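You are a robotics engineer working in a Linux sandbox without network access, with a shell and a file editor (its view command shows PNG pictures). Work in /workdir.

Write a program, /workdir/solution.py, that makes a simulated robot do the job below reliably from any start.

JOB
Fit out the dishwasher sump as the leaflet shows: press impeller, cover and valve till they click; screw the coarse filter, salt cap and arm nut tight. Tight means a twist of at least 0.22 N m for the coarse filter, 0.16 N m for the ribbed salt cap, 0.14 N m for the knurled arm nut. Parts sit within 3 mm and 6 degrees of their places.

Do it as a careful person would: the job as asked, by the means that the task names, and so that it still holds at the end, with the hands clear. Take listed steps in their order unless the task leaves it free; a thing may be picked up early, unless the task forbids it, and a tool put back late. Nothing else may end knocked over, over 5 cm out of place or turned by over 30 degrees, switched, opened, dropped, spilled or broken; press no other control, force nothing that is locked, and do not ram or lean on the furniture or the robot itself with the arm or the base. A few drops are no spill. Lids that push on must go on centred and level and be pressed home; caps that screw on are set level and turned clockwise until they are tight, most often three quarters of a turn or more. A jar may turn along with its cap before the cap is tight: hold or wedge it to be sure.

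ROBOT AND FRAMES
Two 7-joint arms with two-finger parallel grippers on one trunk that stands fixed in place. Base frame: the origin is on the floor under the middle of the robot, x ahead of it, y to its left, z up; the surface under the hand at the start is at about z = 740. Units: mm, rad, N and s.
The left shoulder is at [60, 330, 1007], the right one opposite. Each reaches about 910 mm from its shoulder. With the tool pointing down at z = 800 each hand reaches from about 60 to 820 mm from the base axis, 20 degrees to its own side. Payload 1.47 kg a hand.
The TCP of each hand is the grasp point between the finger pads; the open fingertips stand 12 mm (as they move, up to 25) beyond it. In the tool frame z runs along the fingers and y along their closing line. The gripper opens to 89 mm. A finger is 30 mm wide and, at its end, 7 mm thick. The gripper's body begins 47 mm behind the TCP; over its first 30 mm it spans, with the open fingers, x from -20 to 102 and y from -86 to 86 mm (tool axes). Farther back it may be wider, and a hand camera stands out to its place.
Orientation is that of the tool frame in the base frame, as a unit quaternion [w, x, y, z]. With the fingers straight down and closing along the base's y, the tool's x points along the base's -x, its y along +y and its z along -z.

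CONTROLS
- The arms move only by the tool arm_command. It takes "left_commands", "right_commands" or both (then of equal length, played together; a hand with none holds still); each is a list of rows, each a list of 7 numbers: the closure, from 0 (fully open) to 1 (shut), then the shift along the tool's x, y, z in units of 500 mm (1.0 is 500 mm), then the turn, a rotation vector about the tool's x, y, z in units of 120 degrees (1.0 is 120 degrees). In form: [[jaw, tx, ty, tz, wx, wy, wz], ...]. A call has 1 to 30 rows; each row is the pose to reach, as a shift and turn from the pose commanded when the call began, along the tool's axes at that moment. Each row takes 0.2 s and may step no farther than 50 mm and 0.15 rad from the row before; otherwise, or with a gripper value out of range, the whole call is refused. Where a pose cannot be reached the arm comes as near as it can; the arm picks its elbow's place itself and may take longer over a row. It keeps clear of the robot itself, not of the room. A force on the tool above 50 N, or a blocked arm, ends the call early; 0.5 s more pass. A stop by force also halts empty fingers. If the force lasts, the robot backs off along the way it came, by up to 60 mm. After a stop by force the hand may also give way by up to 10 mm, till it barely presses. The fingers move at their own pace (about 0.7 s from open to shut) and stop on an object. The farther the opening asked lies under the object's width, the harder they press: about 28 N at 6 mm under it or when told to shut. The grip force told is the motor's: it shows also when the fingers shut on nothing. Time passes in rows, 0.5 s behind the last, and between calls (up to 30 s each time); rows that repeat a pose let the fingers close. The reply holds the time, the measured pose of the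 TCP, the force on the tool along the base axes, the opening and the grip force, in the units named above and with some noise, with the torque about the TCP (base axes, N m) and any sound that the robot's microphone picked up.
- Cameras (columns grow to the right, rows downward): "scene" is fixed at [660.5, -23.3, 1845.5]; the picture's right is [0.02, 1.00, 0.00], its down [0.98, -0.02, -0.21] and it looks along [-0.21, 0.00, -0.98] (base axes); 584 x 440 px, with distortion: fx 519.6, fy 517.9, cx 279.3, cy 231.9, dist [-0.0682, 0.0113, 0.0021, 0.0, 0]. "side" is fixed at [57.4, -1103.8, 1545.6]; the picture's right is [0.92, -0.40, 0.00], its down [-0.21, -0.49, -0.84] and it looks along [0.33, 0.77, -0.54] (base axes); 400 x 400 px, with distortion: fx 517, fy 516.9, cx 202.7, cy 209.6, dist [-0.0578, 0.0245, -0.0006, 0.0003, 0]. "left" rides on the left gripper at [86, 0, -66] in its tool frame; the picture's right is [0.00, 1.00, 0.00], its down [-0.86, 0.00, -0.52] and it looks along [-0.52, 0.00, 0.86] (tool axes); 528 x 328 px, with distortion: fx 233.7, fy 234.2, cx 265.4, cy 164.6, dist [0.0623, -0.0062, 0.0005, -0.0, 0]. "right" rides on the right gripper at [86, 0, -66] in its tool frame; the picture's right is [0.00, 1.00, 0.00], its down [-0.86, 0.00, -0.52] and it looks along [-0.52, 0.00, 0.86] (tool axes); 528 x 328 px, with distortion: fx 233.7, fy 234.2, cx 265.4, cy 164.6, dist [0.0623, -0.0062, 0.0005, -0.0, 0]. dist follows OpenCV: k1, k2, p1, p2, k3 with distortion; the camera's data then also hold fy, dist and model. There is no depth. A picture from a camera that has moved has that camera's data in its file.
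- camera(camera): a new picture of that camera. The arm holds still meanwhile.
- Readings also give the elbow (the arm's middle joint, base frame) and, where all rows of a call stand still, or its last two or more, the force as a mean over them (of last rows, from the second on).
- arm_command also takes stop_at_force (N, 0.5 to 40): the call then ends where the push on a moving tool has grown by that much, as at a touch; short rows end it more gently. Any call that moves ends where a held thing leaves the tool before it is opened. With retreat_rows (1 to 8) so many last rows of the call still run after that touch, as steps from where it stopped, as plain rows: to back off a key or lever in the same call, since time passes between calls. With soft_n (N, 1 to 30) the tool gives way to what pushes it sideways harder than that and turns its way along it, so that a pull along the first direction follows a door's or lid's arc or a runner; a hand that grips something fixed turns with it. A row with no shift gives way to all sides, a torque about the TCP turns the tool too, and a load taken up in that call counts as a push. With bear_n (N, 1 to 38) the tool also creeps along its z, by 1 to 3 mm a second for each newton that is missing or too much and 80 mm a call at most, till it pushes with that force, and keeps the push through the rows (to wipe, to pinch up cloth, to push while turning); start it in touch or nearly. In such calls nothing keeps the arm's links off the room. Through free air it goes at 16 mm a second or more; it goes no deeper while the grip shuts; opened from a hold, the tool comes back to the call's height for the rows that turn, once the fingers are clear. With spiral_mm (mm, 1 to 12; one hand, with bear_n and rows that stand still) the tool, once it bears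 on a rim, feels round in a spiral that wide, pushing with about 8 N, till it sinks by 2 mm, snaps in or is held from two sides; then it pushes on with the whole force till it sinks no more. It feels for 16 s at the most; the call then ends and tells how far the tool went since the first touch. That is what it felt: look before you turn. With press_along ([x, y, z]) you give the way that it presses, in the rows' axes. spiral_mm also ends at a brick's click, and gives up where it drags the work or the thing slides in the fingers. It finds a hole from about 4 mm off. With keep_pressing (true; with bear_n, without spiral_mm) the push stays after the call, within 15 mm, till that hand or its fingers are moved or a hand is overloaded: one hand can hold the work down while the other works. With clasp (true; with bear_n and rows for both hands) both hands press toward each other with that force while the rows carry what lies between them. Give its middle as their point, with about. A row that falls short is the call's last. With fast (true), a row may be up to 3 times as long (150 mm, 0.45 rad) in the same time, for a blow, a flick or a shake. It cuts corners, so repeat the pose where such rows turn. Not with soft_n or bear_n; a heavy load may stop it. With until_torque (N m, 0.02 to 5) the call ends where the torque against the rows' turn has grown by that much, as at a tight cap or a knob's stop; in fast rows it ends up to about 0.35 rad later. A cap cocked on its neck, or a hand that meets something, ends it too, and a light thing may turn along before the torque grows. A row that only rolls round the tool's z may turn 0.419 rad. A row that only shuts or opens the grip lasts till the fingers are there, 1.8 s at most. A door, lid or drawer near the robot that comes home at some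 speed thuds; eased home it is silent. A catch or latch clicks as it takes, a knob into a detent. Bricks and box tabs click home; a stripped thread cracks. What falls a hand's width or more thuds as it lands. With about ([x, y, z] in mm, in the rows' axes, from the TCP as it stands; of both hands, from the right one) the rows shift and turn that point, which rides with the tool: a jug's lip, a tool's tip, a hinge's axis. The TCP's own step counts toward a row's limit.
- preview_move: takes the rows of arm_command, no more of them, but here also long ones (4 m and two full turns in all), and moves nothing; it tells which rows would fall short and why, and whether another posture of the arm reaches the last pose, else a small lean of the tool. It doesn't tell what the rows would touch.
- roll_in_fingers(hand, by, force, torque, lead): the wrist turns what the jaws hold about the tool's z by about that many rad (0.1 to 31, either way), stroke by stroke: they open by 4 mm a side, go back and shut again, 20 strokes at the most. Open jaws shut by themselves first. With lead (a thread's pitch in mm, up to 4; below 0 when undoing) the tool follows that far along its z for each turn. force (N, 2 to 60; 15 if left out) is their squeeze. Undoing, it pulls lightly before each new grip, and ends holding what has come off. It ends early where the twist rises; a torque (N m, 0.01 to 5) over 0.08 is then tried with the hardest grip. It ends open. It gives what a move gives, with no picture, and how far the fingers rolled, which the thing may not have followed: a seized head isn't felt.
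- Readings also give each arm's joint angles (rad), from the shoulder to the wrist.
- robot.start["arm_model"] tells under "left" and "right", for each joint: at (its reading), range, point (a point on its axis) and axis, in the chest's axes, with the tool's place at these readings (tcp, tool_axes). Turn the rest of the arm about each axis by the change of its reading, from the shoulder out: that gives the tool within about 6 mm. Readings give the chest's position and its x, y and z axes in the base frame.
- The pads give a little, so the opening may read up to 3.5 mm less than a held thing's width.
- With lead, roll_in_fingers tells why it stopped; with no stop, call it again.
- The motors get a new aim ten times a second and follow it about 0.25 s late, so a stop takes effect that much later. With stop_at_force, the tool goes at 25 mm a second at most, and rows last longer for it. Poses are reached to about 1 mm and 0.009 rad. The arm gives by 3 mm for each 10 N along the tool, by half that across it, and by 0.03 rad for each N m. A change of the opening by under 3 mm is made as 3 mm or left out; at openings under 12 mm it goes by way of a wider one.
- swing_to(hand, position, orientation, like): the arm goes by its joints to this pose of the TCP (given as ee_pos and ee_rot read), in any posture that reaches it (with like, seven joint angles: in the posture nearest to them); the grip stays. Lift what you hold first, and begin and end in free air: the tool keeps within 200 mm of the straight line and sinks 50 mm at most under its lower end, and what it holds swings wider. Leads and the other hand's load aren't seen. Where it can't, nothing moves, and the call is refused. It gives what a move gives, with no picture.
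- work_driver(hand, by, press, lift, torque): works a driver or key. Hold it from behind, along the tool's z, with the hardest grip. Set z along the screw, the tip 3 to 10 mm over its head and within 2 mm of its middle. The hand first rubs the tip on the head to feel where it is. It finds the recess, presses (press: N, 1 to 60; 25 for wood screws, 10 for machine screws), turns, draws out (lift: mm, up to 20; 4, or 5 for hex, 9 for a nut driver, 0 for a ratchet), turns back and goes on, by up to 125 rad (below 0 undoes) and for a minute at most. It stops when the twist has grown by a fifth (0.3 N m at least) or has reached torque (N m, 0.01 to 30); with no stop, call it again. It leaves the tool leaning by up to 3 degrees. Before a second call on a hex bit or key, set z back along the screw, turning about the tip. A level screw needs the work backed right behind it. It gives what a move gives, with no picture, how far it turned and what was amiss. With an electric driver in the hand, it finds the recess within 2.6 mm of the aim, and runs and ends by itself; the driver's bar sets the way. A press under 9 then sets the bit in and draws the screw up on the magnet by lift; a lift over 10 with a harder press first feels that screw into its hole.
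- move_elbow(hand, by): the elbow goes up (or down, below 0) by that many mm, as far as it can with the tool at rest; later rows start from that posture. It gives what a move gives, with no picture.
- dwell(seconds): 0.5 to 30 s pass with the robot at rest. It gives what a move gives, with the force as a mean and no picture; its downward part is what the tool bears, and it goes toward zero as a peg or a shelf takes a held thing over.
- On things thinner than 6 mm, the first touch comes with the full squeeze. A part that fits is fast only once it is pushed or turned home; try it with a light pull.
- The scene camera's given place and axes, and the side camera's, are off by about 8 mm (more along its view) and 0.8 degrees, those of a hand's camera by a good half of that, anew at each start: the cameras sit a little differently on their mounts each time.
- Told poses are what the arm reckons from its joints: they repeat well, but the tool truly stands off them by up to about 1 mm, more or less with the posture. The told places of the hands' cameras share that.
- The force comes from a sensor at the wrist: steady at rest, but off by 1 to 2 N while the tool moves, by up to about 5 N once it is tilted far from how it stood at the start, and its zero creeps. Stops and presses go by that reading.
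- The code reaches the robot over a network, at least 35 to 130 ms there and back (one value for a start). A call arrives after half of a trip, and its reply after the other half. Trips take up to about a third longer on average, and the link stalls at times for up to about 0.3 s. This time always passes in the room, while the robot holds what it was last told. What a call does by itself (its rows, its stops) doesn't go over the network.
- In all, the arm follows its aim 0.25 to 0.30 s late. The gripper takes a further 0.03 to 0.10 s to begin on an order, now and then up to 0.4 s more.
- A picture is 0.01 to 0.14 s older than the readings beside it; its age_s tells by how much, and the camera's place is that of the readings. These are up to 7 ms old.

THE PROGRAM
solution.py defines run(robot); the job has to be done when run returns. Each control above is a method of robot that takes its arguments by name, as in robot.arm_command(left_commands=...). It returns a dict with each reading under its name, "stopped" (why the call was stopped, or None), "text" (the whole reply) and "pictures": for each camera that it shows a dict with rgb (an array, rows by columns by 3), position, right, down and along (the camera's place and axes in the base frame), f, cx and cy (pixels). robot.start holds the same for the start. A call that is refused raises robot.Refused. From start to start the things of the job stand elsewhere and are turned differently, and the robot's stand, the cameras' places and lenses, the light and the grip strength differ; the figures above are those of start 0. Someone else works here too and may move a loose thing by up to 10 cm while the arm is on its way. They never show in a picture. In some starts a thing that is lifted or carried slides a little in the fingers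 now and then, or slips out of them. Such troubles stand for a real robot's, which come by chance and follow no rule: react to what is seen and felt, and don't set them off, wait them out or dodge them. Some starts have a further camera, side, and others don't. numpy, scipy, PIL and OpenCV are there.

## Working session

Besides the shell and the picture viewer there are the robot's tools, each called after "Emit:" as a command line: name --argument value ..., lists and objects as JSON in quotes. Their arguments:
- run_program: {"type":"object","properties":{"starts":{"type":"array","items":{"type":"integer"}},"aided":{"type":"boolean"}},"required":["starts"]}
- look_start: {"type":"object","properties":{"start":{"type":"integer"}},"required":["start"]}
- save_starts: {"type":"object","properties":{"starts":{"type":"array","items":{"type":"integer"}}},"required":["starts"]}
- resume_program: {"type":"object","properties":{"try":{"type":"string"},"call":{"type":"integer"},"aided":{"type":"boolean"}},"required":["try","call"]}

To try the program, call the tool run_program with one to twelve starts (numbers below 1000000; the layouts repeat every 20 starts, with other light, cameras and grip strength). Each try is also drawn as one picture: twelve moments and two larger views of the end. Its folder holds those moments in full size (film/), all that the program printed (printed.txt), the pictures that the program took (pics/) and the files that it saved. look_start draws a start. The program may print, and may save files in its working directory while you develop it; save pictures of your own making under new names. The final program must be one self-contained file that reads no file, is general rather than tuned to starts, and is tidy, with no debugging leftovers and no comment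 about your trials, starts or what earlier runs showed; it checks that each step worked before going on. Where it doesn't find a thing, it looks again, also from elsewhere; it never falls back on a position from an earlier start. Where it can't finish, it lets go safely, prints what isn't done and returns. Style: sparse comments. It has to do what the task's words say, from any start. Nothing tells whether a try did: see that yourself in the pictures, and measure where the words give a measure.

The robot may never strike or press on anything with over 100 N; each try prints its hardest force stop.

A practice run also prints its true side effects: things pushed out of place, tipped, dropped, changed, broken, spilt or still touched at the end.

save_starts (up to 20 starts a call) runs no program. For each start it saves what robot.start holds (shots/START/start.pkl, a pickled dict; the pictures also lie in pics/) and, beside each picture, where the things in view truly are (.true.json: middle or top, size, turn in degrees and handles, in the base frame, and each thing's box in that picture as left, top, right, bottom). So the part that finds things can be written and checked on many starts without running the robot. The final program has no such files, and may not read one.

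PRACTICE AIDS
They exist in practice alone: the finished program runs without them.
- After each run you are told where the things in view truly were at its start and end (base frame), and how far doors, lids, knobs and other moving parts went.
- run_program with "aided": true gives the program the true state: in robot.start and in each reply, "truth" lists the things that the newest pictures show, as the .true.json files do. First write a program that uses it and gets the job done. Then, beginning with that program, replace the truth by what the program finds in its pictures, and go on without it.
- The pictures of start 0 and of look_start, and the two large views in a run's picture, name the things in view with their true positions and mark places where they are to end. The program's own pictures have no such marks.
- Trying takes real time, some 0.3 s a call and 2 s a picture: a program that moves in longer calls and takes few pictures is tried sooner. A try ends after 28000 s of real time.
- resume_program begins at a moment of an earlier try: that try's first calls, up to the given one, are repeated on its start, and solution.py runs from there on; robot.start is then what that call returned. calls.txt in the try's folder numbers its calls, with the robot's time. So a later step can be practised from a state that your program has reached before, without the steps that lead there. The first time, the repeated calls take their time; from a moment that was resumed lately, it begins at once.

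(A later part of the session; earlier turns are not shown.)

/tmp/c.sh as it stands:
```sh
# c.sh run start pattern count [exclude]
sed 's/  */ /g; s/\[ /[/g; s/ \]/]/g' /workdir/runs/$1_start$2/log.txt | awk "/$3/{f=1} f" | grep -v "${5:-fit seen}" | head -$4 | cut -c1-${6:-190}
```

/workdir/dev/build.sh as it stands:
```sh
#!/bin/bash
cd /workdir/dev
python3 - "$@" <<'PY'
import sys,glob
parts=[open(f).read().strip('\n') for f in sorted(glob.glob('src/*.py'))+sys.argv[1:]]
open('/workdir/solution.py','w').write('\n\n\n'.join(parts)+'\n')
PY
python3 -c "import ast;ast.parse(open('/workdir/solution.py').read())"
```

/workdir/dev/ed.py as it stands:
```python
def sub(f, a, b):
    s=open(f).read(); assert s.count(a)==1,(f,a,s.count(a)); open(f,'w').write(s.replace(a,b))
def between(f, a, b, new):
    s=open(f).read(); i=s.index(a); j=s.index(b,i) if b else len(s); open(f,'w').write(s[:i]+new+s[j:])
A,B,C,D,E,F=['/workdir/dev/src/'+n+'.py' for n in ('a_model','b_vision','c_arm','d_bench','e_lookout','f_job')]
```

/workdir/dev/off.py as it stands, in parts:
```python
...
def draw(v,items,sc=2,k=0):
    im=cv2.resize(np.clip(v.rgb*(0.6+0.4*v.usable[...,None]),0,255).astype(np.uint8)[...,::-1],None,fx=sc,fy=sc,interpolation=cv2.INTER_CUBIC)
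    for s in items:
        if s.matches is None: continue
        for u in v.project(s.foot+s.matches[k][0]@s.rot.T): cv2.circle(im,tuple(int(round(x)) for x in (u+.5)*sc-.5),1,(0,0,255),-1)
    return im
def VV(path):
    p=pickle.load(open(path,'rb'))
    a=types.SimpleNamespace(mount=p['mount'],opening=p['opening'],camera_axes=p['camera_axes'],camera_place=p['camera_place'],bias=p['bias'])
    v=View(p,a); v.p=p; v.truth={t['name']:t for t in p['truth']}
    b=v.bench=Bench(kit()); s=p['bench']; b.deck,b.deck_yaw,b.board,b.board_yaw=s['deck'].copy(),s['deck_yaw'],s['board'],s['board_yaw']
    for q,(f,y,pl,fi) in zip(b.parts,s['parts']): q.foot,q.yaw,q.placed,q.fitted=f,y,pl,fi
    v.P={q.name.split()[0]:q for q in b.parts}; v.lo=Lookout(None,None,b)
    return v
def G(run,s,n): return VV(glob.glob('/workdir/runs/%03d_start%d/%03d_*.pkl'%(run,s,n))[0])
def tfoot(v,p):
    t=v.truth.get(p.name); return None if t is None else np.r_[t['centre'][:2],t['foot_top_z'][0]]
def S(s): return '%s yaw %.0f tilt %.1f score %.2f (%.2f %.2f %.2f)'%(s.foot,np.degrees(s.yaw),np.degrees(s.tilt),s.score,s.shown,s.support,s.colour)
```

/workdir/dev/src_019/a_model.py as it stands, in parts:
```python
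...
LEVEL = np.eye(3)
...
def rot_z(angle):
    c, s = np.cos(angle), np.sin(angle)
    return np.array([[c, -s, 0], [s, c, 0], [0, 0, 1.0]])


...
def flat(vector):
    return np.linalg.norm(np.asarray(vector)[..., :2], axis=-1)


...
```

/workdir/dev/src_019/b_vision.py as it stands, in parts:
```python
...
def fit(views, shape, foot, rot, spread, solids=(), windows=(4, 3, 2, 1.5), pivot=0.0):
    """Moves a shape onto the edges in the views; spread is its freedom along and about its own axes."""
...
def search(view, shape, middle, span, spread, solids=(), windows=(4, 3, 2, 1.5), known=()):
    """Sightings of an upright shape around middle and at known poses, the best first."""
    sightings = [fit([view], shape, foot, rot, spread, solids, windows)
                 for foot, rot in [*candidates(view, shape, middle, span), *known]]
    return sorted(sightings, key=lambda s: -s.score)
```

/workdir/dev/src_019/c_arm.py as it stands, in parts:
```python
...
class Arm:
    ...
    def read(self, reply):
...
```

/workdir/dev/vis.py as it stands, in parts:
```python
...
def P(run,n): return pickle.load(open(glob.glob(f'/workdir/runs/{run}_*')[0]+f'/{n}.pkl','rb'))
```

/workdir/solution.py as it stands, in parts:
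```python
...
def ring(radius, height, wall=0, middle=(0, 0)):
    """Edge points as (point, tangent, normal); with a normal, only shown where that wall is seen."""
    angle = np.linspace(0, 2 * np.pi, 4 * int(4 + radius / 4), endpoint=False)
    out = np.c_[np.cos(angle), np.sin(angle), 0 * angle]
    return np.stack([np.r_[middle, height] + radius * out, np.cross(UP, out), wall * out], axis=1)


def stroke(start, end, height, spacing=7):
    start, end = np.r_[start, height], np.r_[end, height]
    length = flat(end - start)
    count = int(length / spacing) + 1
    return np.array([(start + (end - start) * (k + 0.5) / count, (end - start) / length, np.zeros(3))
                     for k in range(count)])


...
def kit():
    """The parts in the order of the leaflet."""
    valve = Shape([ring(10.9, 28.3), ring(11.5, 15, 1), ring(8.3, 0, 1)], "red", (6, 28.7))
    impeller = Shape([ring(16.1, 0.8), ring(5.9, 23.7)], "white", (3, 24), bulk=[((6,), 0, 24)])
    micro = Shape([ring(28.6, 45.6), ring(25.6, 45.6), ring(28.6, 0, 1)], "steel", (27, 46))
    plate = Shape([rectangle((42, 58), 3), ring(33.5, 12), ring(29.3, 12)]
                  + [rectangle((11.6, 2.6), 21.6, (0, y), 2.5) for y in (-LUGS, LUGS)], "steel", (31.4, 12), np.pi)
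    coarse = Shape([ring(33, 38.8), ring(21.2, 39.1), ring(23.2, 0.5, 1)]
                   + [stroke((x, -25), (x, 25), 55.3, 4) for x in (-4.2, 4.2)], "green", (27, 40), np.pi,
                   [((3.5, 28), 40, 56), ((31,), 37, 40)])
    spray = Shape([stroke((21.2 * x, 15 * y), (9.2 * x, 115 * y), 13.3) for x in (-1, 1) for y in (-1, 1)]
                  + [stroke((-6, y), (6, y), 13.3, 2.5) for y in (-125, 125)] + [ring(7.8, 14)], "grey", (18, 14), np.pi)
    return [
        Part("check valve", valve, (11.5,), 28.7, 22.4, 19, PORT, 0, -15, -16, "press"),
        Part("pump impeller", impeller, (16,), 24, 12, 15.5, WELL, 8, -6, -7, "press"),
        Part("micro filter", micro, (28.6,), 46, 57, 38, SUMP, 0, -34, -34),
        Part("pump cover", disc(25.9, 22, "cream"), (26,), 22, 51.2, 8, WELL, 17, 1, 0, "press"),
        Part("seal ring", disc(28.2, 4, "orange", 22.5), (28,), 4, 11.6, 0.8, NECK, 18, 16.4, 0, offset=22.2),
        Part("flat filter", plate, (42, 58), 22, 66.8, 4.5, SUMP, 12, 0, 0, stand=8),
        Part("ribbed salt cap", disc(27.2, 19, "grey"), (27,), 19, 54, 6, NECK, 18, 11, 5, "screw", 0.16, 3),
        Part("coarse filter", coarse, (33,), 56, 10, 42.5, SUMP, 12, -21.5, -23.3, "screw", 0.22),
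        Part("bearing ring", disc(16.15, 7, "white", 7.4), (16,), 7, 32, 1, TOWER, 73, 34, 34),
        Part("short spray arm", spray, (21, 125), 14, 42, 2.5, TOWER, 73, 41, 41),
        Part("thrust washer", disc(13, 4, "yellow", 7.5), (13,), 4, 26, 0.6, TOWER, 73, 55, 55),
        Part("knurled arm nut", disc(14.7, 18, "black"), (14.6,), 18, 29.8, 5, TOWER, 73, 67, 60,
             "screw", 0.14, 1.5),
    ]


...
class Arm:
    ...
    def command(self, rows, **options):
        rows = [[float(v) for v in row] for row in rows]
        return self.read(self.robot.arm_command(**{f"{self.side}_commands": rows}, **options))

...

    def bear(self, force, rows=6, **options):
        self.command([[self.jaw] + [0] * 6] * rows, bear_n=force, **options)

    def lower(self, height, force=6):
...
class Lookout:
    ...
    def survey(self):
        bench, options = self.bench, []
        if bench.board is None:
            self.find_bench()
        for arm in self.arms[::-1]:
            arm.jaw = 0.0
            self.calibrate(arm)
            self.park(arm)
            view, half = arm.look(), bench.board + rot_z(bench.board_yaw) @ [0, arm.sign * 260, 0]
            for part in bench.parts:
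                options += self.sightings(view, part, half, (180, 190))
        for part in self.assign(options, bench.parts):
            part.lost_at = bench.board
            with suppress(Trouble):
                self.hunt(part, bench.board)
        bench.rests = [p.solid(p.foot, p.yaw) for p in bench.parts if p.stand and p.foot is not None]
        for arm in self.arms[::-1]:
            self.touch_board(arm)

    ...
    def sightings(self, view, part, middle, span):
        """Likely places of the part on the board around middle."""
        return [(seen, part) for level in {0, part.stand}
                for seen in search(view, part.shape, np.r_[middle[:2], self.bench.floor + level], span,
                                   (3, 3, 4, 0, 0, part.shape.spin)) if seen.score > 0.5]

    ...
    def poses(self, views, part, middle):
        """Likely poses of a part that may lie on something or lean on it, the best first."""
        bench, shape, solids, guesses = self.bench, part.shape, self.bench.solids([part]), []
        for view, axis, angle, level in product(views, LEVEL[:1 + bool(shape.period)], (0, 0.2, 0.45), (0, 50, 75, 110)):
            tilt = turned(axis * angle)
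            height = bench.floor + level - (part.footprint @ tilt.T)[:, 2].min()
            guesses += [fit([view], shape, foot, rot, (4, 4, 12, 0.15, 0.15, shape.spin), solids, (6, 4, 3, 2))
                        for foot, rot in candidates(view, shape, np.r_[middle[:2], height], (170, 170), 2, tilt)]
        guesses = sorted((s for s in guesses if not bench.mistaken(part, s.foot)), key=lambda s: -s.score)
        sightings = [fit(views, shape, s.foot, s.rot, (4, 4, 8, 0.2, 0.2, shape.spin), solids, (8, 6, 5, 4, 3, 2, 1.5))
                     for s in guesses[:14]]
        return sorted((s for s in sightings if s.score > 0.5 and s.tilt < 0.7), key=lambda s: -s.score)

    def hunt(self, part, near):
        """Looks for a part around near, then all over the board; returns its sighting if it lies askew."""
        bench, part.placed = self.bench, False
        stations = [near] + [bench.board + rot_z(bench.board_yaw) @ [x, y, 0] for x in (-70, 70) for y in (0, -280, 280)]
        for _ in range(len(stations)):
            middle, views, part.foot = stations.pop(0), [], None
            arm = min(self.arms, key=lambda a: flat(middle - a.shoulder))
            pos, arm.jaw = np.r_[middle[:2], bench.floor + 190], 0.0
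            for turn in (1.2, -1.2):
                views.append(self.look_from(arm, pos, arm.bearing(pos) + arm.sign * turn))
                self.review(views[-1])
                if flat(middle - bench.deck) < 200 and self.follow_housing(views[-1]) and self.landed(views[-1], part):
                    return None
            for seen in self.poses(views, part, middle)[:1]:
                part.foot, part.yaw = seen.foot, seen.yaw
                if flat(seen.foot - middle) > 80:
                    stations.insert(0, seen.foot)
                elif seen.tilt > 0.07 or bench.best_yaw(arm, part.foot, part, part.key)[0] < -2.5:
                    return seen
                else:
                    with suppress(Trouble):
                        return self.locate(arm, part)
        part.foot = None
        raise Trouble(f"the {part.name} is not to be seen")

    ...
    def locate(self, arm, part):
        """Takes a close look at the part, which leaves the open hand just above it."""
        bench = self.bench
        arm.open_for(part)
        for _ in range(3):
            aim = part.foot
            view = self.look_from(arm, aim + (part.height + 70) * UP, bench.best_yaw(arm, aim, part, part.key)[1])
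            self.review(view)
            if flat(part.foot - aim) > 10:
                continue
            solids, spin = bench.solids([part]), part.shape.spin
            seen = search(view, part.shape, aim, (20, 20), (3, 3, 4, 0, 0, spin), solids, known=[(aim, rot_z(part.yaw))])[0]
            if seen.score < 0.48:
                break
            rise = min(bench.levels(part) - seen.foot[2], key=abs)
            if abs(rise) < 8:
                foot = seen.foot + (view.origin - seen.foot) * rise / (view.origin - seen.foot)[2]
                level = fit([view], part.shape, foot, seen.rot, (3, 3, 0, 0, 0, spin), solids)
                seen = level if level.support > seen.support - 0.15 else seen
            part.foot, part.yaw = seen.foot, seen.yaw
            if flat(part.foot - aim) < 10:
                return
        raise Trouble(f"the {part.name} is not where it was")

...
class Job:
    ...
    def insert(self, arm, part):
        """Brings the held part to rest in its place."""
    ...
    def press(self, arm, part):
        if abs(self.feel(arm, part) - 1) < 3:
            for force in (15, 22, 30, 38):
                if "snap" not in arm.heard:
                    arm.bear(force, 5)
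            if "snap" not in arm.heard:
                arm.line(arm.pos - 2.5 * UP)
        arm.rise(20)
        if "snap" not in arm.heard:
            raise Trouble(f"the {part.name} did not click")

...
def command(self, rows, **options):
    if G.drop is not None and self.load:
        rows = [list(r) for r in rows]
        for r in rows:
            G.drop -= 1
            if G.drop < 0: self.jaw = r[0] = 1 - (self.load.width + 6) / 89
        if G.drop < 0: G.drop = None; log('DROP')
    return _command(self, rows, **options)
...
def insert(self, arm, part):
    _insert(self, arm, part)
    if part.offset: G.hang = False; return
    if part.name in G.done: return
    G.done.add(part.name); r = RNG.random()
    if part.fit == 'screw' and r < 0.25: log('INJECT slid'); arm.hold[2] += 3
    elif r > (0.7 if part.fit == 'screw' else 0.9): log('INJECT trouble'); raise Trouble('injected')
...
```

```bash
cd /workdir/runs; /tmp/c.sh 019 121 "> install pump impeller" 14 "fit seen\|follow_hous" 250; echo; /tmp/c.sh 019 125 "look 012" 12 "fit seen\|follow_hous" 200;  echo; /tmp/c.sh 019 125 "> install coarse" 8 "fit seen\|follow_hous" 200; echo; /tmp/c.sh 019 124 "> install check" 130 "fit seen\|follow_hous" 140 | grep ">\|grip\|X" | grep -v "< [lr]\|release\|lower" | cut -c1-130 | head -40
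```

```text
 115 > install pump impeller@[89.9 370.1 -48.8] 0
 119 look 011_pump_impeller TRUE [90.2 370.4 -50.] 0.0 tilt 0
 119 < locate l [89.3 368.9 45.6] yaw 1.35 F [-0.1 0.2 -0.1] Tz 0.01 w 25.9/0 pump impeller@[90. 370.2 -50.] 0 -> 
 127 < grip l [89.9 369.8 -9.3] yaw 1.35 F [0.1 0. 0.2] Tz 0.01 w 11.5/28 pump impeller@[90. 370.2 -50.] 0 1.35 -> 
 132 look 012_pump_impeller TRUE [51.2 90.4 31.] 4.0 tilt 0
 132 < line_up l [50.9 89.4 71.5] yaw 1.41 F [0. 0.2 -0.1] Tz 0.00 w 11.5/28 -> -0.00 hold [0.5 -0.3 40.7]
 138 < lower l [51.2 89.4 44.5] yaw 1.42 F [-2. 1. 5.1] Tz 0.01 w 11.5/28 846.66 5 -> 
 141 ! l [51. 89.3 35.1] yaw 1.42 F [-0.7 0.5 1.] Tz 0.01 w 11.5/28 ['the left tool went since the first touch: [-0.2, 0.0, -9.7]', 'stopped in row 3 (left hand): it sank and bears again, or is held from two sides; the commanded pose is now the measu
 141 < insert l [51. 89.3 35.1] yaw 1.42 F [-0.7 0.5 1.] Tz 0.01 w 11.5/28 pump impeller@[50.9 90.1 -7.] -9 -> 
 143 < release l [51. 89.4 33.7] yaw 1.42 F [-0.2 -0.1 0.1] Tz 0.01 w 21.5/0 -> 
 148 < lower l [50.8 89.5 42.8] yaw 1.42 F [-2.2 0.9 5.5] Tz 0.01 w 0.0/22 853.26 -> 
 148 < feel l [50.8 89.5 42.8] yaw 1.42 F [-2.2 0.9 5.5] Tz 0.01 w 0.0/22 pump impeller@[50.9 90.1 -7.] -9 -> 1.50 
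 155 ! l [55.8 89.7 41.7] yaw 1.42 F [-2.6 -0.6 4.1] Tz 0.02 w 0.0/23 ['heard: snap', 'stopped in row 5 (left hand): the force on the tool passed its limit at 50 N (the readings are from after the stop); the commanded pose is now the measured one']
 157 < press l [56. 89.6 60.1] yaw 1.42 F [-0.2 0.2 0.1] Tz 0.00 w 0.0/23 pump impeller@[50.9 90.1 -7.] -9 -> 

 106 look 012_check_valve TRUE [-75.1 369.5 -50.] 0.0 tilt 0
 106 < locate l [-74.7 370.3 49.6] yaw 0.34 F [0. -0.5 0.] Tz 0.00 w 36.9/0 check valve@[-75.1 369.6 -50.] 0 -> 
 106 < hunt check valve@[-75.1 369.6 -50.] 0 [462.9 254.7 762.] -> 
 107 look 013_check_valve TRUE [-75.1 369.5 -50.] 0.0 tilt 0
 107 < locate l [-75.2 369.1 48.6] yaw 0.34 F [-0.3 -0.3 -0.2] Tz 0.00 w 36.9/0 check valve@[-75.4 369.6 -50.] 0 -> 
 112 < grip l [-75.1 369.6 -5.6] yaw 0.35 F [0.1 -0.3 0.3] Tz 0.01 w 22.4/28 check valve@[-75.4 369.6 -50.] 0 0.34 -> 
 118 look 014_check_valve TRUE [52.9 30.5 22.] 2.0 tilt 0
 118 < line_up l [53. 30.6 66.6] yaw 0.39 F [0. -0.3 -0.1] Tz 0.00 w 22.4/28 -> -0.00 hold [-0.2 0.8 44.4]
 126 < lower l [53. 30. 29.5] yaw 0.39 F [-2.1 -1.7 5.4] Tz 0.00 w 22.4/28 841.36 5 -> 
 126 < insert l [53. 30. 29.5] yaw 0.39 F [-2.1 -1.7 5.4] Tz 0.00 w 22.4/28 check valve@[53. 29.9 -16.] -68 -> 
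 129 < release l [53.1 31.3 28.7] yaw 0.39 F [0.2 -0.4 -0.1] Tz 0.00 w 32.0/0 -> 
 134 < lower l [53.6 29.1 38.2] yaw 0.39 F [-1. 0.3 6.4] Tz 0.00 w 0.0/22 848.96 -> 

 435 > install coarse filter@[-120.3 348.1 -50.3] 180
 442 look 029_coarse_filter TRUE [-119.5 348.3 -50.] 0.0 tilt 0
 442 < locate l [-120.1 347.6 75.6] yaw 1.57 F [0.3 -0.3 -0.3] Tz 0.00 w 24.0/0 coarse filter@[-119.7 347.9 -50.] 0 -> 
 452 < grip l [-119.2 348.2 17.6] yaw 1.57 F [0.1 -0.5 -0.3] Tz 0.00 w 10.0/28 coarse filter@[-119.7 347.9 -50.] 0 1.57 -> 
 457 look 030_coarse_filter TRUE [-32.5 64.3 33.] 10.0 tilt 0
 457 < line_up l [-32.6 64.6 100.8] yaw 1.74 F [0.2 -0.5 -0.9] Tz 0.00 w 10.0/28 -> 0.03 hold [0.1 0.8 67.6]
 467 < lower l [-33.1 63.7 46.1] yaw 1.74 F [-1.8 1.1 5.2] Tz -0.03 w 10.0/28 858.06 5 -> 
 467 < insert l [-33.1 63.7 46.1] yaw 1.74 F [-1.8 1.1 5.2] Tz -0.03 w 10.0/28 coarse filter@[-32.4 64.3 -23.3] 10 -> 

 197 > install check valve@[-73.6 372. -46.5] 0
 207 < grip l [-74.2 370.7 -5.7] yaw 1.95 F [0. 0.3 0.] Tz 0.01 w 22.4/28 check valve@[-74.3 370.7 -50.] 0 1.94 -> 
 207 > set_down l [-74.2 370.7 -5.7] yaw 1.95 F [0. 0.3 0.] Tz 0.01 w 22.4/28 [511.5 55.5 762.] 0.00
 218 < set_down l [-125.9 172.5 -5.8] yaw 0.77 F [0.1 0.5 -0.1] Tz 0.01 w 31.9/0 [511.5 55.5 762.] 0.00 -> 
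 237 < grip r [-124.8 172.7 -5.9] yaw 0.18 F [0.2 -0.2 -0.3] Tz 0.00 w 22.4/27 check valve@[-124.8 172.6 -50.] -46 0.18 -> 
 246 < insert r [53.5 29.3 29.2] yaw 0.11 F [-2.1 -1.1 5.2] Tz 0.00 w 22.4/28 check valve@[53.4 29.3 -16.] -84 -> 
 254 < feel r [54. 29.8 38.5] yaw 0.11 F [-1.1 -0.5 6.4] Tz 0.00 w 0.0/22 check valve@[53.4 29.3 -16.] -84 -> 1.50 
 261 < press r [54. 29.8 55.9] yaw 0.11 F [0.2 -0.1 0.1] Tz 0.00 w 0.0/21 check valve@[53.4 29.3 -16.] -84 -> 
 261 < install check valve@[53.4 29.3 -16.] -84 -> 
 261 > install pump impeller@[94.9 365.6 -49.6] 0
 279 < grip l [91. 369.3 -9.3] yaw 1.45 F [0.2 0.4 -0.2] Tz 0.01 w 12.0/28 pump impeller@[90.9 369.6 -50.] 0 1.46 -> 
 279 > set_down l [91. 369.3 -9.3] yaw 1.45 F [0.2 0.4 -0.2] Tz 0.01 w 12.0/28 [516. 48. 762.] 0.00
 290 < set_down l [-120.2 161.2 -9.5] yaw 1.02 F [0.1 0.2 -0.2] Tz 0.01 w 21.7/0 [516. 48. 762.] 0.00 -> 
 315 < grip r [-120.7 161. -9.6] yaw 0.68 F [0.1 0.2 0.2] Tz 0.00 w 12.0/28 pump impeller@[-120. 160.6 -50.] 0 0.69 -> 
 326 < insert r [51.8 89. 34.4] yaw 0.71 F [-1.8 -2.4 5.6] Tz 0.00 w 12.0/28 pump impeller@[52.1 89.4 -7.] -49 -> 
 334 < feel r [52.5 89.5 42.4] yaw 0.71 F [-2.3 -2.5 6.9] Tz 0.00 w 0.0/22 pump impeller@[52.1 89.4 -7.] -49 -> 1.10 
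 342 < press r [53.4 90.3 60.7] yaw 0.71 F [0.2 -0.1 0.3] Tz -0.01 w 0.0/23 pump impeller@[52.1 89.4 -7.] -49 -> 
 342 < install pump impeller@[52.1 89.4 -7.] -49 -> 
 342 > install micro filter@[-73.2 200.7 -50.] 0
 342 > hunt micro filter@[-73.2 200.7 -50.] 0 [640. -110. 762.]
 348 < in_place micro filter -34 -> seen [-30.9 62.8 -37.5] score 0.39 (0.84 0.64 0.13) tilt 3.8 yaw -0.7 
 348 < in_place micro filter -34 -> seen [-30.9 62.8 -37.5] score 0.39 (0.84 0.64 0.13) tilt 3.8 yaw -0.7 
 348 < sits micro filter -> False 
 354 < in_place micro filter -34 -> seen [-31.3 65.4 -37.1] score 0.32 (1.00 0.69 0.05) tilt 0.9 yaw -0.8 
 354 < in_place micro filter -34 -> seen [-31.3 65.4 -37.1] score 0.32 (1.00 0.69 0.05) tilt 0.9 yaw -0.8 
 354 < sits micro filter -> False 
 354 < poses [,] micro filter [640. -110. 762.] -> [] 
 371 < in_place micro filter -34 -> seen [-32.1 62.8 -36.6] score 0.36 (0.86 0.67 0.09) tilt 3.8 yaw -0.7 
 371 < in_place micro filter -34 -> seen [-32.1 62.8 -36.6] score 0.36 (0.86 0.67 0.09) tilt 3.8 yaw -0.7 
 371 < sits micro filter -> False 
 377 < in_place micro filter -34 -> seen [-32.9 65.7 -37.] score 0.27 (1.00 0.61 0.05) tilt 1.0 yaw -0.7 
 377 < in_place micro filter -34 -> seen [-32.9 65.7 -37.] score 0.27 (1.00 0.61 0.05) tilt 1.0 yaw -0.7 
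 377 < sits micro filter -> False 
 377 < poses [,] micro filter [570. -110. 762.] -> [seen [48.4 87.2 -42.9] score 0.51 (0.53 0.51 0.88) tilt 10.5 yaw 128.0] 
 393 < in_place micro filter -34 -> seen [-30.3 64.4 -35.9] score 0.47 (0.84 0.68 0.21) tilt 4.5 yaw -0.7 
 393 < in_place micro filter -34 -> seen [-30.3 64.4 -35.9] score 0.47 (0.84 0.68 0.21) tilt 4.5 yaw -0.7 
 393 < sits micro filter -> False 
 399 < in_place micro filter -34 -> seen [-31.1 65. -35.2] score 0.51 (0.85 0.60 0.41) tilt 5.1 yaw -0.9 
 399 < in_place micro filter -34 -> seen [-31.1 65. -35.2] score 0.51 (0.85 0.60 0.41) tilt 5.1 yaw -0.9 
 399 < sits micro filter -> False 
```

```bash
cd /workdir/runs; for s in $(seq 120 129); do echo -n "$s: "; sed 's/  */ /g; s/\[ /[/g; s/ \]/]/g' 019_start$s/log.txt | grep "snap" | sed 's/.*F \(\[[^]]*\]\).*/\1/' | tr '\n' ' '; echo; done; for s in 120 122 125; do sed 's/  */ /g; s/\[ /[/g; s/ \]/]/g' 019_start$s/log.txt | grep "rolled\|< twist\|> install \(rib\|coa\|knu\)" | sed "s/ F \[[^]]*\]//; s/'stopped: the twist at the wrist rose to the torque asked for'/STOP/" | cut -c1-130; done
```

```text
120: [-11.1 8.4 30.5] [-8.9 6. 30.1] [-9.3 6.6 21.7] 
121: [-8.5 3.7 22.1] [-2.6 -0.6 4.1] [-11.6 4. 21.8] 
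122: [-8.3 4.2 21.2] [-8.1 2.8 22.7] [-6.7 2.8 14.8] 
123: [-10.1 -5.1 21.8] [-13.2 7.2 30.4] [-5.4 2.1 14.6] 
124: [-15.8 -5.4 30.] [-12.4 -7.4 30.3] [-12.2 -6.2 29.8] 
125: [-6.8 4.8 22.] [-7.9 4.1 21.8] [-9.7 6. 22.5] 
126: [-10.7 8.1 30.4] [-9. 5.3 23.] [-10. 7. 22.3] 
127: [-13.4 6.6 29.4] [-8.5 3.8 21.7] [-6.3 2.2 14.3] 
128: [-8.4 6. 22.3] [-10.7 7. 30.4] [-10.7 7.3 22.1] 
129: [-8.9 6.1 21.6] [-7.5 4.7 21.9] [-9.5 4.9 22.1] 
 378 > install ribbed salt cap@[-86.6 -290.2 -49.8] 0
 475 ! r [-45.4 -91. 35.6] yaw -3.26 Tz 0.00 w 67.2/0 ['fingers rolled: 9.931', 'strokes: 8']
 499 ! r [-46. -92.2 34.9] yaw -1.68 Tz 0.00 w 67.9/0 ['fingers rolled: 2.182', 'strokes: 3', STOP]
 513 < twist r [-45.8 -92. 34.6] yaw 1.43 Tz -0.29 w 53.9/28 0.50 0.24 0.04 -> True 
 523 > install coarse filter@[-73.5 289.4 -50.7] 1
 570 < twist l [-33.4 64.3 44.4] yaw -0.89 Tz 0.08 w 10.1/28 4.90 0.33 0.09 -> False 
 575 < twist l [-33. 63.2 45.1] yaw -1.19 Tz -0.37 w 10.1/28 2.20 0.33 0.09 -> True 
 579 < twist l [-33.2 63.2 44.2] yaw -1.22 Tz -0.39 w 10.1/28 0.50 0.33 0.04 -> True 
 686 > install knurled arm nut@[75.6 -240.5 -48.8] 0
 737 ! r [13. -30.7 95.3] yaw -2.15 Tz 0.00 w 44.8/0 ['fingers rolled: 10.001', 'strokes: 4']
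 777 ! r [12.9 -30.1 94.3] yaw -2.60 Tz 0.01 w 44.8/0 ['fingers rolled: 10.001', 'strokes: 4']
 827 ! r [12.6 -30.4 93.8] yaw -0.05 Tz 0.01 w 44.8/0 ['fingers rolled: 10.001', 'strokes: 5']
 864 ! r [12.1 -30. 92.3] yaw -0.66 Tz 0.01 w 44.8/0 ['fingers rolled: 7.645', 'strokes: 5', STOP]
 867 < twist r [12.1 -30. 92.4] yaw -0.68 Tz -0.24 w 29.7/28 0.50 0.21 0.04 -> True 
 474 > install ribbed salt cap@[-85. -292. -49.3] 0
 537 ! r [-46.7 -92.8 34.3] yaw -2.01 Tz 0.00 w 66.8/0 ['fingers rolled: 10.001', 'strokes: 4']
 562 ! r [-46.2 -92.7 33.9] yaw -0.44 Tz 0.00 w 66.8/0 ['fingers rolled: 2.217', 'strokes: 3', STOP]
 565 < twist r [-46.2 -92.6 34.1] yaw -0.47 Tz -0.29 w 54.0/28 0.50 0.24 0.04 -> True 
 575 > install coarse filter@[-75.8 289.8 -50.8] 0
 626 < twist l [-36.4 65. 47.7] yaw -0.74 Tz 0.10 w 10.0/28 4.89 0.33 0.09 -> False 
 631 < twist l [-35.5 63.5 48.4] yaw -1.06 Tz -0.35 w 10.0/28 2.18 0.33 0.09 -> True 
 636 < twist l [-35.5 62.9 47.8] yaw -1.08 Tz -0.32 w 10.0/28 0.50 0.33 0.04 -> True 
 741 > install knurled arm nut@[78.3 -241.7 -50.5] 0
 769 > install knurled arm nut@[12.3 -29.9 60.] -169
 824 ! r [13.4 -29.8 95.9] yaw -1.43 Tz 0.00 w 45.2/0 ['fingers rolled: 10.001', 'strokes: 5']
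 865 ! r [13.2 -28.7 95.1] yaw -2.02 Tz 0.00 w 45.2/0 ['fingers rolled: 10.001', 'strokes: 4']
 916 ! r [13.3 -29.7 94.2] yaw 0.54 Tz 0.00 w 45.2/0 ['fingers rolled: 10.001', 'strokes: 5']
 957 ! r [12.9 -29.9 93.4] yaw 0.13 Tz 0.00 w 44.8/0 ['fingers rolled: 7.453', 'strokes: 5', STOP]
 959 < twist r [12.9 -29.9 93.5] yaw 0.11 Tz -0.23 w 30.0/28 0.50 0.21 0.04 -> True 
 332 > install ribbed salt cap@[-84.6 -290.3 -49.5] 0
 398 ! r [-46.2 -92.4 34.] yaw -2.13 Tz 0.00 w 68.0/0 ['fingers rolled: 10.001', 'strokes: 5']
 422 ! r [-46.6 -92.8 32.3] yaw -0.55 Tz 0.00 w 68.0/0 ['fingers rolled: 2.391', 'strokes: 3', STOP]
 425 < twist r [-46.6 -92.8 32.5] yaw -0.57 Tz -0.29 w 54.0/27 0.50 0.24 0.04 -> True 
 435 > install coarse filter@[-120.3 348.1 -50.3] 180
 475 < twist l [-32.5 62.9 44.5] yaw -0.95 Tz 0.10 w 10.0/28 4.90 0.33 0.09 -> False 
 479 < twist l [-33.1 64. 43.1] yaw -1.25 Tz -0.31 w 10.0/28 2.20 0.33 0.09 -> True 
 484 < twist l [-33.1 64.1 42.3] yaw -1.28 Tz -0.22 w 10.0/28 0.50 0.33 0.04 -> True 
 585 > install knurled arm nut@[76.3 -240.1 -50.2] 0
 640 ! r [11.1 -30.2 94.4] yaw -2.31 Tz 0.01 w 44.8/0 ['fingers rolled: 10.001', 'strokes: 4']
 689 ! r [11.7 -30. 92.7] yaw 0.24 Tz 0.00 w 44.8/0 ['fingers rolled: 10.001', 'strokes: 5']
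 730 ! r [11.8 -29.9 90.3] yaw -0.34 Tz 0.00 w 44.8/0 ['fingers rolled: 10.001', 'strokes: 5']
 769 ! r [11.6 -30. 89.5] yaw -0.75 Tz 0.00 w 44.8/0 ['fingers rolled: 7.592', 'strokes: 5', STOP]
 771 < twist r [11.6 -30. 89.5] yaw -0.78 Tz -0.21 w 29.6/28 0.50 0.21 0.04 -> True 
```

```bash
cd /workdir/runs; sed 's/  */ /g; s/\[ /[/g; s/ \]/]/g' 019_start124/log.txt | awk '/> install seal/{f=1} !f' | grep -v "fit seen\|follow_hous\|in_place\|sits\|release\|lower" | awk '$1<200 || $1>376' | grep -v "look 0[0-9]*_start$" | cut -c1-230 | head -48
```

```text
 23 < calibrate r [-0.2 -6.3 114.3] yaw -1.26 F [-0.4 -0.1 -0.2] Tz 0.00 w 88.7/0 -> mount [3.3 0.2 -10.9] [0.1 0. -0.1] deck [637.8 -115.9 812.] -0.8 true [638. -115.] 0.0
 45 < calibrate l [-26.9 21.2 114.9] yaw 0.95 F [0. 0.2 -0.1] Tz 0.00 w 88.7/0 -> mount [0.9 1.8 -4.5] [-0.1 0.1 0.] deck [638.8 -115.2 812.] -0.0 true [638. -115.] 0.0
 49 assign ['check valve@[-74.5 370.5 -46.5] 0', 'pump impeller@[89.2 370.1 -47.2] 0', 'pump cover@[4.8 370.3 -47.6] 0', 'seal ring@[-85.4 -197.6 -51.3] 0', 'flat filter@[59. 246.2 -40.] -0', 'ribbed salt cap@[-86.2 -289.4 -50.1] 
 49 > hunt micro filter [640. -110. 762.]
 55 assign ['pump impeller@[93.5 365.8 -49.6] 0', 'seal ring@[-89.7 -200.7 -50.1] 0', 'flat filter@[62.3 245.8 -44.6] -1'] left []
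 62 < poses [,] micro filter [640. -110. 762.] -> [] 
 84 assign ['bearing ring@[-2. -201.8 -50.4] 0'] left []
 84 < poses [,] micro filter [570. -110. 762.] -> [] 
 108 < poses [,] micro filter [570. -390. 762.] -> [] 
 133 < poses [,] micro filter [570. 170. 762.] -> [seen [-75.3 201.4 -49.1] score 0.68 (0.84 0.68 0.80) tilt 1.1 yaw -0.0, seen [-68.6 204.2 -47.6] score 0.57 (0.83 0.57 0.79) tilt 9.0 yaw -90.9] 
 149 assign [] left ['thrust washer']
 155 < poses [,] micro filter [562.6 84.6 762.9] -> [seen [-74.8 201.6 -49.1] score 0.79 (1.00 0.79 0.79) tilt 0.5 yaw -0.0, seen [-74.5 204.1 -49.3] score 0.77 (1.00 0.77 0.79) tilt 3.3 yaw 0.0] 
 166 < locate l [-75.3 201.8 66.7] yaw -1.77 F [0. 0.4 -0.1] Tz 0.00 w 70.9/0 micro filter@[-74.5 202.3 -50.] 0 -> 
 166 < hunt micro filter@[-74.5 202.3 -50.] 0 [640. -110. 762.] -> 
 184 < touch_board r [-25. -160.5 -0.8] yaw -1.48 F [-0.2 -0.1 -0.5] Tz 0.00 w 0.0/22 -> bias 0.0
 197 < touch_board l [-25.7 163.2 -1.] yaw 1.88 F [0.1 0.4 0.1] Tz 0.00 w 0.0/22 -> bias -0.2
 197 > install check valve@[-73.6 372. -46.5] 0
 377 look 029_micro_filter TRUE [-74.7 201.9 -50.] 0.0 tilt 0
 377 < poses [,] micro filter [570. -110. 762.] -> [seen [48.4 87.2 -42.9] score 0.51 (0.53 0.51 0.88) tilt 10.5 yaw 128.0] 
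 393 look 030_micro_filter TRUE [-74.9 201.5 -50.] 0.0 tilt 0
 399 look 031_micro_filter TRUE [-73.7 200.5 -50.] 0.0 tilt 0
 399 assign [] left ['thrust washer']
 399 < poses [,] micro filter [686.3 -29.3 769.1] -> [seen [-72.6 201. -50.] score 0.86 (0.58 0.89 0.63) tilt 0.3 yaw -39.6, seen [-75.1 203.1 -52.7] score 0.85 (0.54 0.87 0.65) tilt 0.8 yaw -0.0] 
 419 look 032_micro_filter TRUE [-73.8 200.3 -50.] 0.0 tilt 0
 419 assign [] left ['thrust washer']
 425 look 033_micro_filter TRUE [-73.8 200.3 -50.] 0.0 tilt 0
 425 < poses [,] micro filter [564.2 85.8 762.] -> [seen [-73.8 201.1 -49.2] score 0.78 (1.00 0.78 0.80) tilt 1.4 yaw -0.0, seen [-73.8 202.1 -49.4] score 0.76 (1.00 0.76 0.79) tilt 2.7 yaw 0.1] 
 438 look 034_micro_filter TRUE [-73.8 200.3 -50.] 0.0 tilt 0
 438 < locate l [-74.4 201.5 66.9] yaw -1.76 F [0.1 0.5 -0.3] Tz 0.00 w 70.9/0 micro filter@[-73.3 200.8 -50.] 0 -> 
 438 < hunt micro filter@[-73.3 200.8 -50.] 0 [640. -110. 762.] -> 
 440 look 035_micro_filter TRUE [-73.8 200.3 -50.] 0.0 tilt 0
 440 < locate l [-72.9 201. 66.] yaw -1.76 F [0.2 0.4 -0.2] Tz 0.00 w 70.9/0 micro filter@[-73.4 200.9 -50.] 0 -> 
 450 < grip l [-73.1 200.5 9.9] yaw -1.76 F [-0.4 1. 2.7] Tz 0.01 w 56.4/28 micro filter@[-73.4 200.9 -50.] 0 -1.76 -> 
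 454 look 036_micro_filter TRUE [-32.8 64.3 22.] 6.0 tilt 0
 454 < line_up l [-34.4 64.2 82.2] yaw -1.66 F [-0.2 0.5 -0.3] Tz 0.01 w 56.4/27 -> -0.00 hold [-0.1 -0.6 59.9]
 461 < insert l [-32.9 63.1 25.8] yaw -1.65 F [-0.9 1.5 4.7] Tz 0.02 w 56.4/28 micro filter@[-33. 64. -34.] -185 -> 
 466 look 037_micro_filter TRUE [-33.5 63. -34.] 7.0 tilt 0
 466 < lay l [-33.7 63.7 81.8] yaw -1.65 F [0.3 0.3 -0.4] Tz 0.00 w 66.3/0 micro filter@[-32.9 64. -34.] -185 -> 
 466 < install micro filter@[-32.9 64. -34.] -185 -> 
 466 > install pump cover@[4.9 369.8 -47.6] 0
 471 look 038_pump_cover TRUE [4.3 369.7 -50.] 0.0 tilt 0
 471 < locate l [5.1 369.8 45.] yaw -1.70 F [0.1 0.4 -0.3] Tz 0.01 w 66.3/0 pump cover@[4.6 370.2 -50.] 0 -> 
 484 < grip l [4.7 370.2 -18.9] yaw -1.70 F [0.3 0.4 -0.3] Tz 0.01 w 51.1/28 pump cover@[4.6 370.2 -50.] 0 -1.70 -> 
 484 > set_down l [4.7 370.2 -18.9] yaw -1.70 F [0.3 0.4 -0.3] Tz 0.01 w 51.1/28 [610. 58. 762.] 0.00
 495 < set_down l [-30. 172.9 -20.1] yaw -1.51 F [0.3 0.4 -0.3] Tz 0.01 w 61.2/0 [610. 58. 762.] 0.00 -> 
 509 look 039_pump_cover TRUE [-29.7 172.7 -50.] 10.0 tilt 0
 509 < locate r [-28.9 173.3 42.9] yaw -1.48 F [0.1 -0.2 0.6] Tz -0.01 w 64.8/0 pump cover@[-30.2 172. -50.] -176 -> 
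 518 < grip r [-30. 171.9 -19.1] yaw -1.48 F [-0.2 -0.1 0.6] Tz -0.01 w 51.1/28 pump cover@[-30.2 172. -50.] -176 -1.48 -> 
```

```bash
cd /workdir/dev; ls /workdir/runs/019_start124 | head -9 | tr '\n' ' '; cat > /tmp/t25.py <<'E'
exec(open('/workdir/dev/off.py').read())
v=G(19,124,6); b=v.bench; p=v.P['micro']; t=tfoot(v,p); print(v.p['side'],t, v.tool_pos)
half=b.board+rot_z(b.board_yaw)@[0,260,0]
for s in search(v,p.shape,np.r_[half[:2],b.floor],(180,190),(3,3,4,0,0,0)): print(S(s))
s=fit([v],p.shape,t,LEVEL,(3,3,4,0,0,0)); print('true',S(s))
cv2.imwrite('/tmp/e03.png',draw(v,[s],2))
for run in (18,19):
  out=[]
  for d in sorted(glob.glob('/workdir/runs/%03d_start*'%run)):
    for n in range(3,9):
        v=VV(glob.glob(d+'/%03d_*.pkl'%n)[0])
        if v.p['side']=='left' and v.tool_pos[1]-v.bench.board[1]>230: break
    else: continue
    p=v.P['micro']; b=v.bench; half=b.board+rot_z(b.board_yaw)@[0,260,0]
    s=search(v,p.shape,np.r_[half[:2],b.floor],(180,190),(3,3,4,0,0,0))[0]; out.append('%.2f/%.0f'%(s.score,flat(s.foot-tfoot(v,p))))
  print(run,out)
E
python3 /tmp/t25.py
```

```text
001_start.pkl 002_start.pkl 003_start.pkl 004_start.pkl 005_start.pkl 006_start.pkl 007_start.pkl 008_start.pkl 009_start.pkl left [563.  85. 762.] [640.68 224.9  956.78]
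[566.72  85.42 761.29] yaw 0 tilt 0.0 score 0.49 (1.00 0.49 0.79)
[559.07  82.86 761.03] yaw 0 tilt 0.0 score 0.42 (1.00 0.45 0.56)
[692.07 151.17 762.93] yaw 0 tilt 0.0 score 0.40 (1.00 0.40 0.84)
[693.5  -39.09 760.52] yaw 0 tilt 0.0 score 0.30 (1.00 0.30 0.92)
true [564.22  85.73 763.92] yaw 0 tilt 0.0 score 0.58 (1.00 0.58 0.85)
18 ['0.88/1', '0.93/1', '0.91/2', '0.83/1', '0.90/1', '0.89/1', '0.94/0', '0.92/0', '0.90/0', '0.92/1', '0.89/1', '0.86/1']
19 ['0.87/1', '0.89/0', '0.88/2', '0.87/1', '0.49/4', '0.89/1', '0.93/1', '0.69/2', '0.91/1', '0.92/1']
```

View /tmp/e03.png

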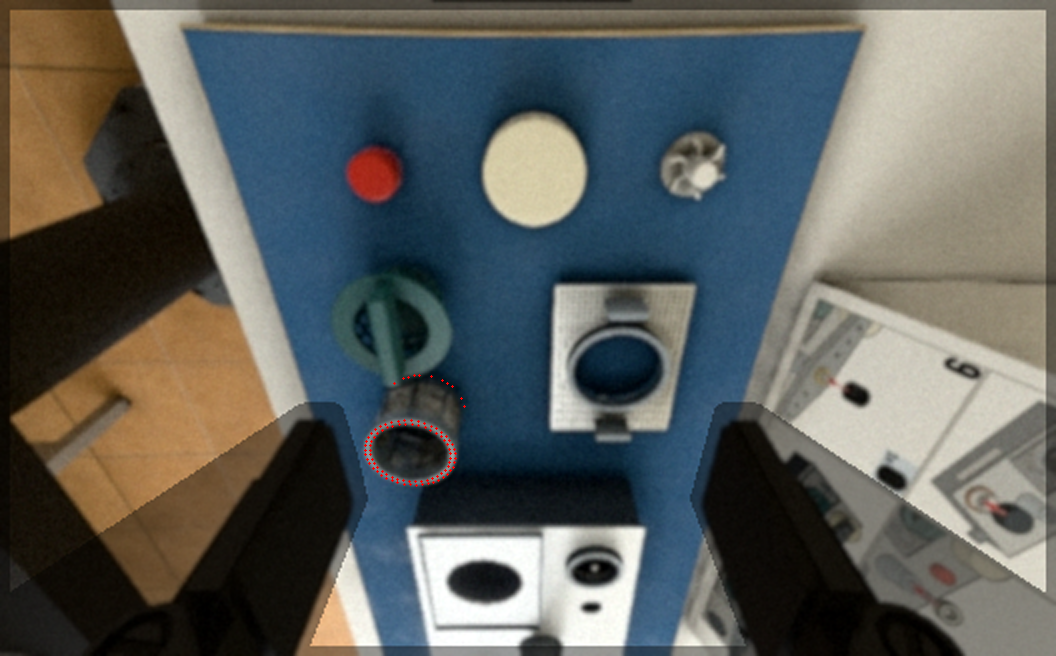

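```bash
cd /workdir/dev; grep -h -o "heard: [a-z ,]*" /workdir/runs/01[89]_start*/log.txt | sort | uniq -c; cat > /tmp/t26.py <<'E'
exec(open('/workdir/dev/off.py').read())
r=[VV(f).faintest for f in sorted(glob.glob('/workdir/runs/01[589]_start*/0[0-3][07]_*.pkl'))]
print(len(r),np.percentile(r,[0,25,50,75,90,100]))
E
python3 /tmp/t26.py; awk 'length>120{print FILENAME":"FNR": "length}' src/*.py
```

```text
     66 heard: snap
224 [2.   2.   2.4  3.   3.55 4.  ]
src/a_model.py:197: 121
src/e_lookout.py:172: 121
src/e_lookout.py:185: 121
src/e_lookout.py:225: 124
```

```bash
cd /workdir/dev; cat > /tmp/p3.py <<'E'
import sys; sys.path.insert(0,'/workdir/dev')
from ed import *
sub(C,'''    def bear(self, force, rows=6, **options):
        self.command([[self.jaw] + [0] * 6] * rows, bear_n=force, **options)
''','''    def bear(self, force, rows=6, give=0.0, **options):
        """Pushes down; give is how far the aim yields to each newton from the side."""
        shift = self.rot.T @ np.r_[give * self.force[:2], 0] / 500
        self.command([np.r_[self.jaw, shift, 0, 0, 0]] * rows, bear_n=force, **options)
''')
sub(F,'arm.bear(force, 5)','arm.bear(force, 5, give=0.17)')
sub(E,'''            part.lost_at = bench.board
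            with suppress(Trouble):
                self.hunt(part, bench.board)
''','''            with suppress(Trouble):
                self.hunt(part, bench.board)
            part.lost_at = bench.board if part.foot is None else part.foot
''')
sub(E,'if seen.score > 0.5]','if seen.score > 0.47]')
sub(A,'''                  + [stroke((-6, y), (6, y), 13.3, 2.5) for y in (-125, 125)] + [ring(7.8, 14)], "grey", (18, 14), np.pi)''','''                  + [stroke((-6, y), (6, y), 13.3, 2.5) for y in (-125, 125)] + [ring(7.8, 14)],
                  "grey", (18, 14), np.pi)''')
sub(E,'''        for view, axis, angle, level in product(views, LEVEL[:1 + bool(shape.period)], (0, 0.2, 0.45), (0, 50, 75, 110)):''','''        axes = LEVEL[:2 if shape.period else 1]
        for view, axis, angle, level in product(views, axes, (0, 0.2, 0.45), (0, 50, 75, 110)):''')
sub(E,'''        stations = [near] + [bench.board + rot_z(bench.board_yaw) @ [x, y, 0] for x in (-70, 70) for y in (0, -280, 280)]''','''        stations = [near] + [bench.board + rot_z(bench.board_yaw) @ [x, y, 0]
                             for x, y in product((-70, 70), (0, -280, 280))]''')
sub(E,'''            seen = search(view, part.shape, aim, (20, 20), (3, 3, 4, 0, 0, spin), solids, known=[(aim, rot_z(part.yaw))])[0]''','''            seen = search(view, part.shape, aim, (20, 20), (3, 3, 4, 0, 0, spin), solids,
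                          known=[(aim, rot_z(part.yaw))])[0]''')
E
python3 /tmp/p3.py; ./build.sh; cd /workdir; python3 - <<'E'
import ast,builtins
src=open('solution.py').read(); tree=ast.parse(src)
defs={n.name for n in ast.walk(tree) if isinstance(n,(ast.FunctionDef,ast.ClassDef))}
names={n.id for n in ast.walk(tree) if isinstance(n,ast.Name) and isinstance(n.ctx,ast.Load)}|{n.attr for n in ast.walk(tree) if isinstance(n,ast.Attribute) and isinstance(n.ctx,ast.Load)}
stores={n.id for n in ast.walk(tree) if isinstance(n,ast.Name) and isinstance(n.ctx,ast.Store)}|{n.attr for n in ast.walk(tree) if isinstance(n,ast.Attribute) and isinstance(n.ctx,ast.Store)}
args={a.arg for n in ast.walk(tree) if isinstance(n,ast.arguments) for a in n.args+[x for x in (n.vararg,n.kwarg) if x]}
print('unused defs',defs-names); print('unused stores',stores-names)
print('undefined',{n.id for n in ast.walk(tree) if isinstance(n,ast.Name)}-defs-stores-args-set(dir(builtins)))
print(len(src.splitlines()))
E
```

```text
unused defs {'run', '__init__'}
unused stores {'_'}
undefined {'cv2', 'suppress', 'gaussian_filter1d', 'trouble', 'dataclass', 'product', 'np', 'Rotation'}
1384
```

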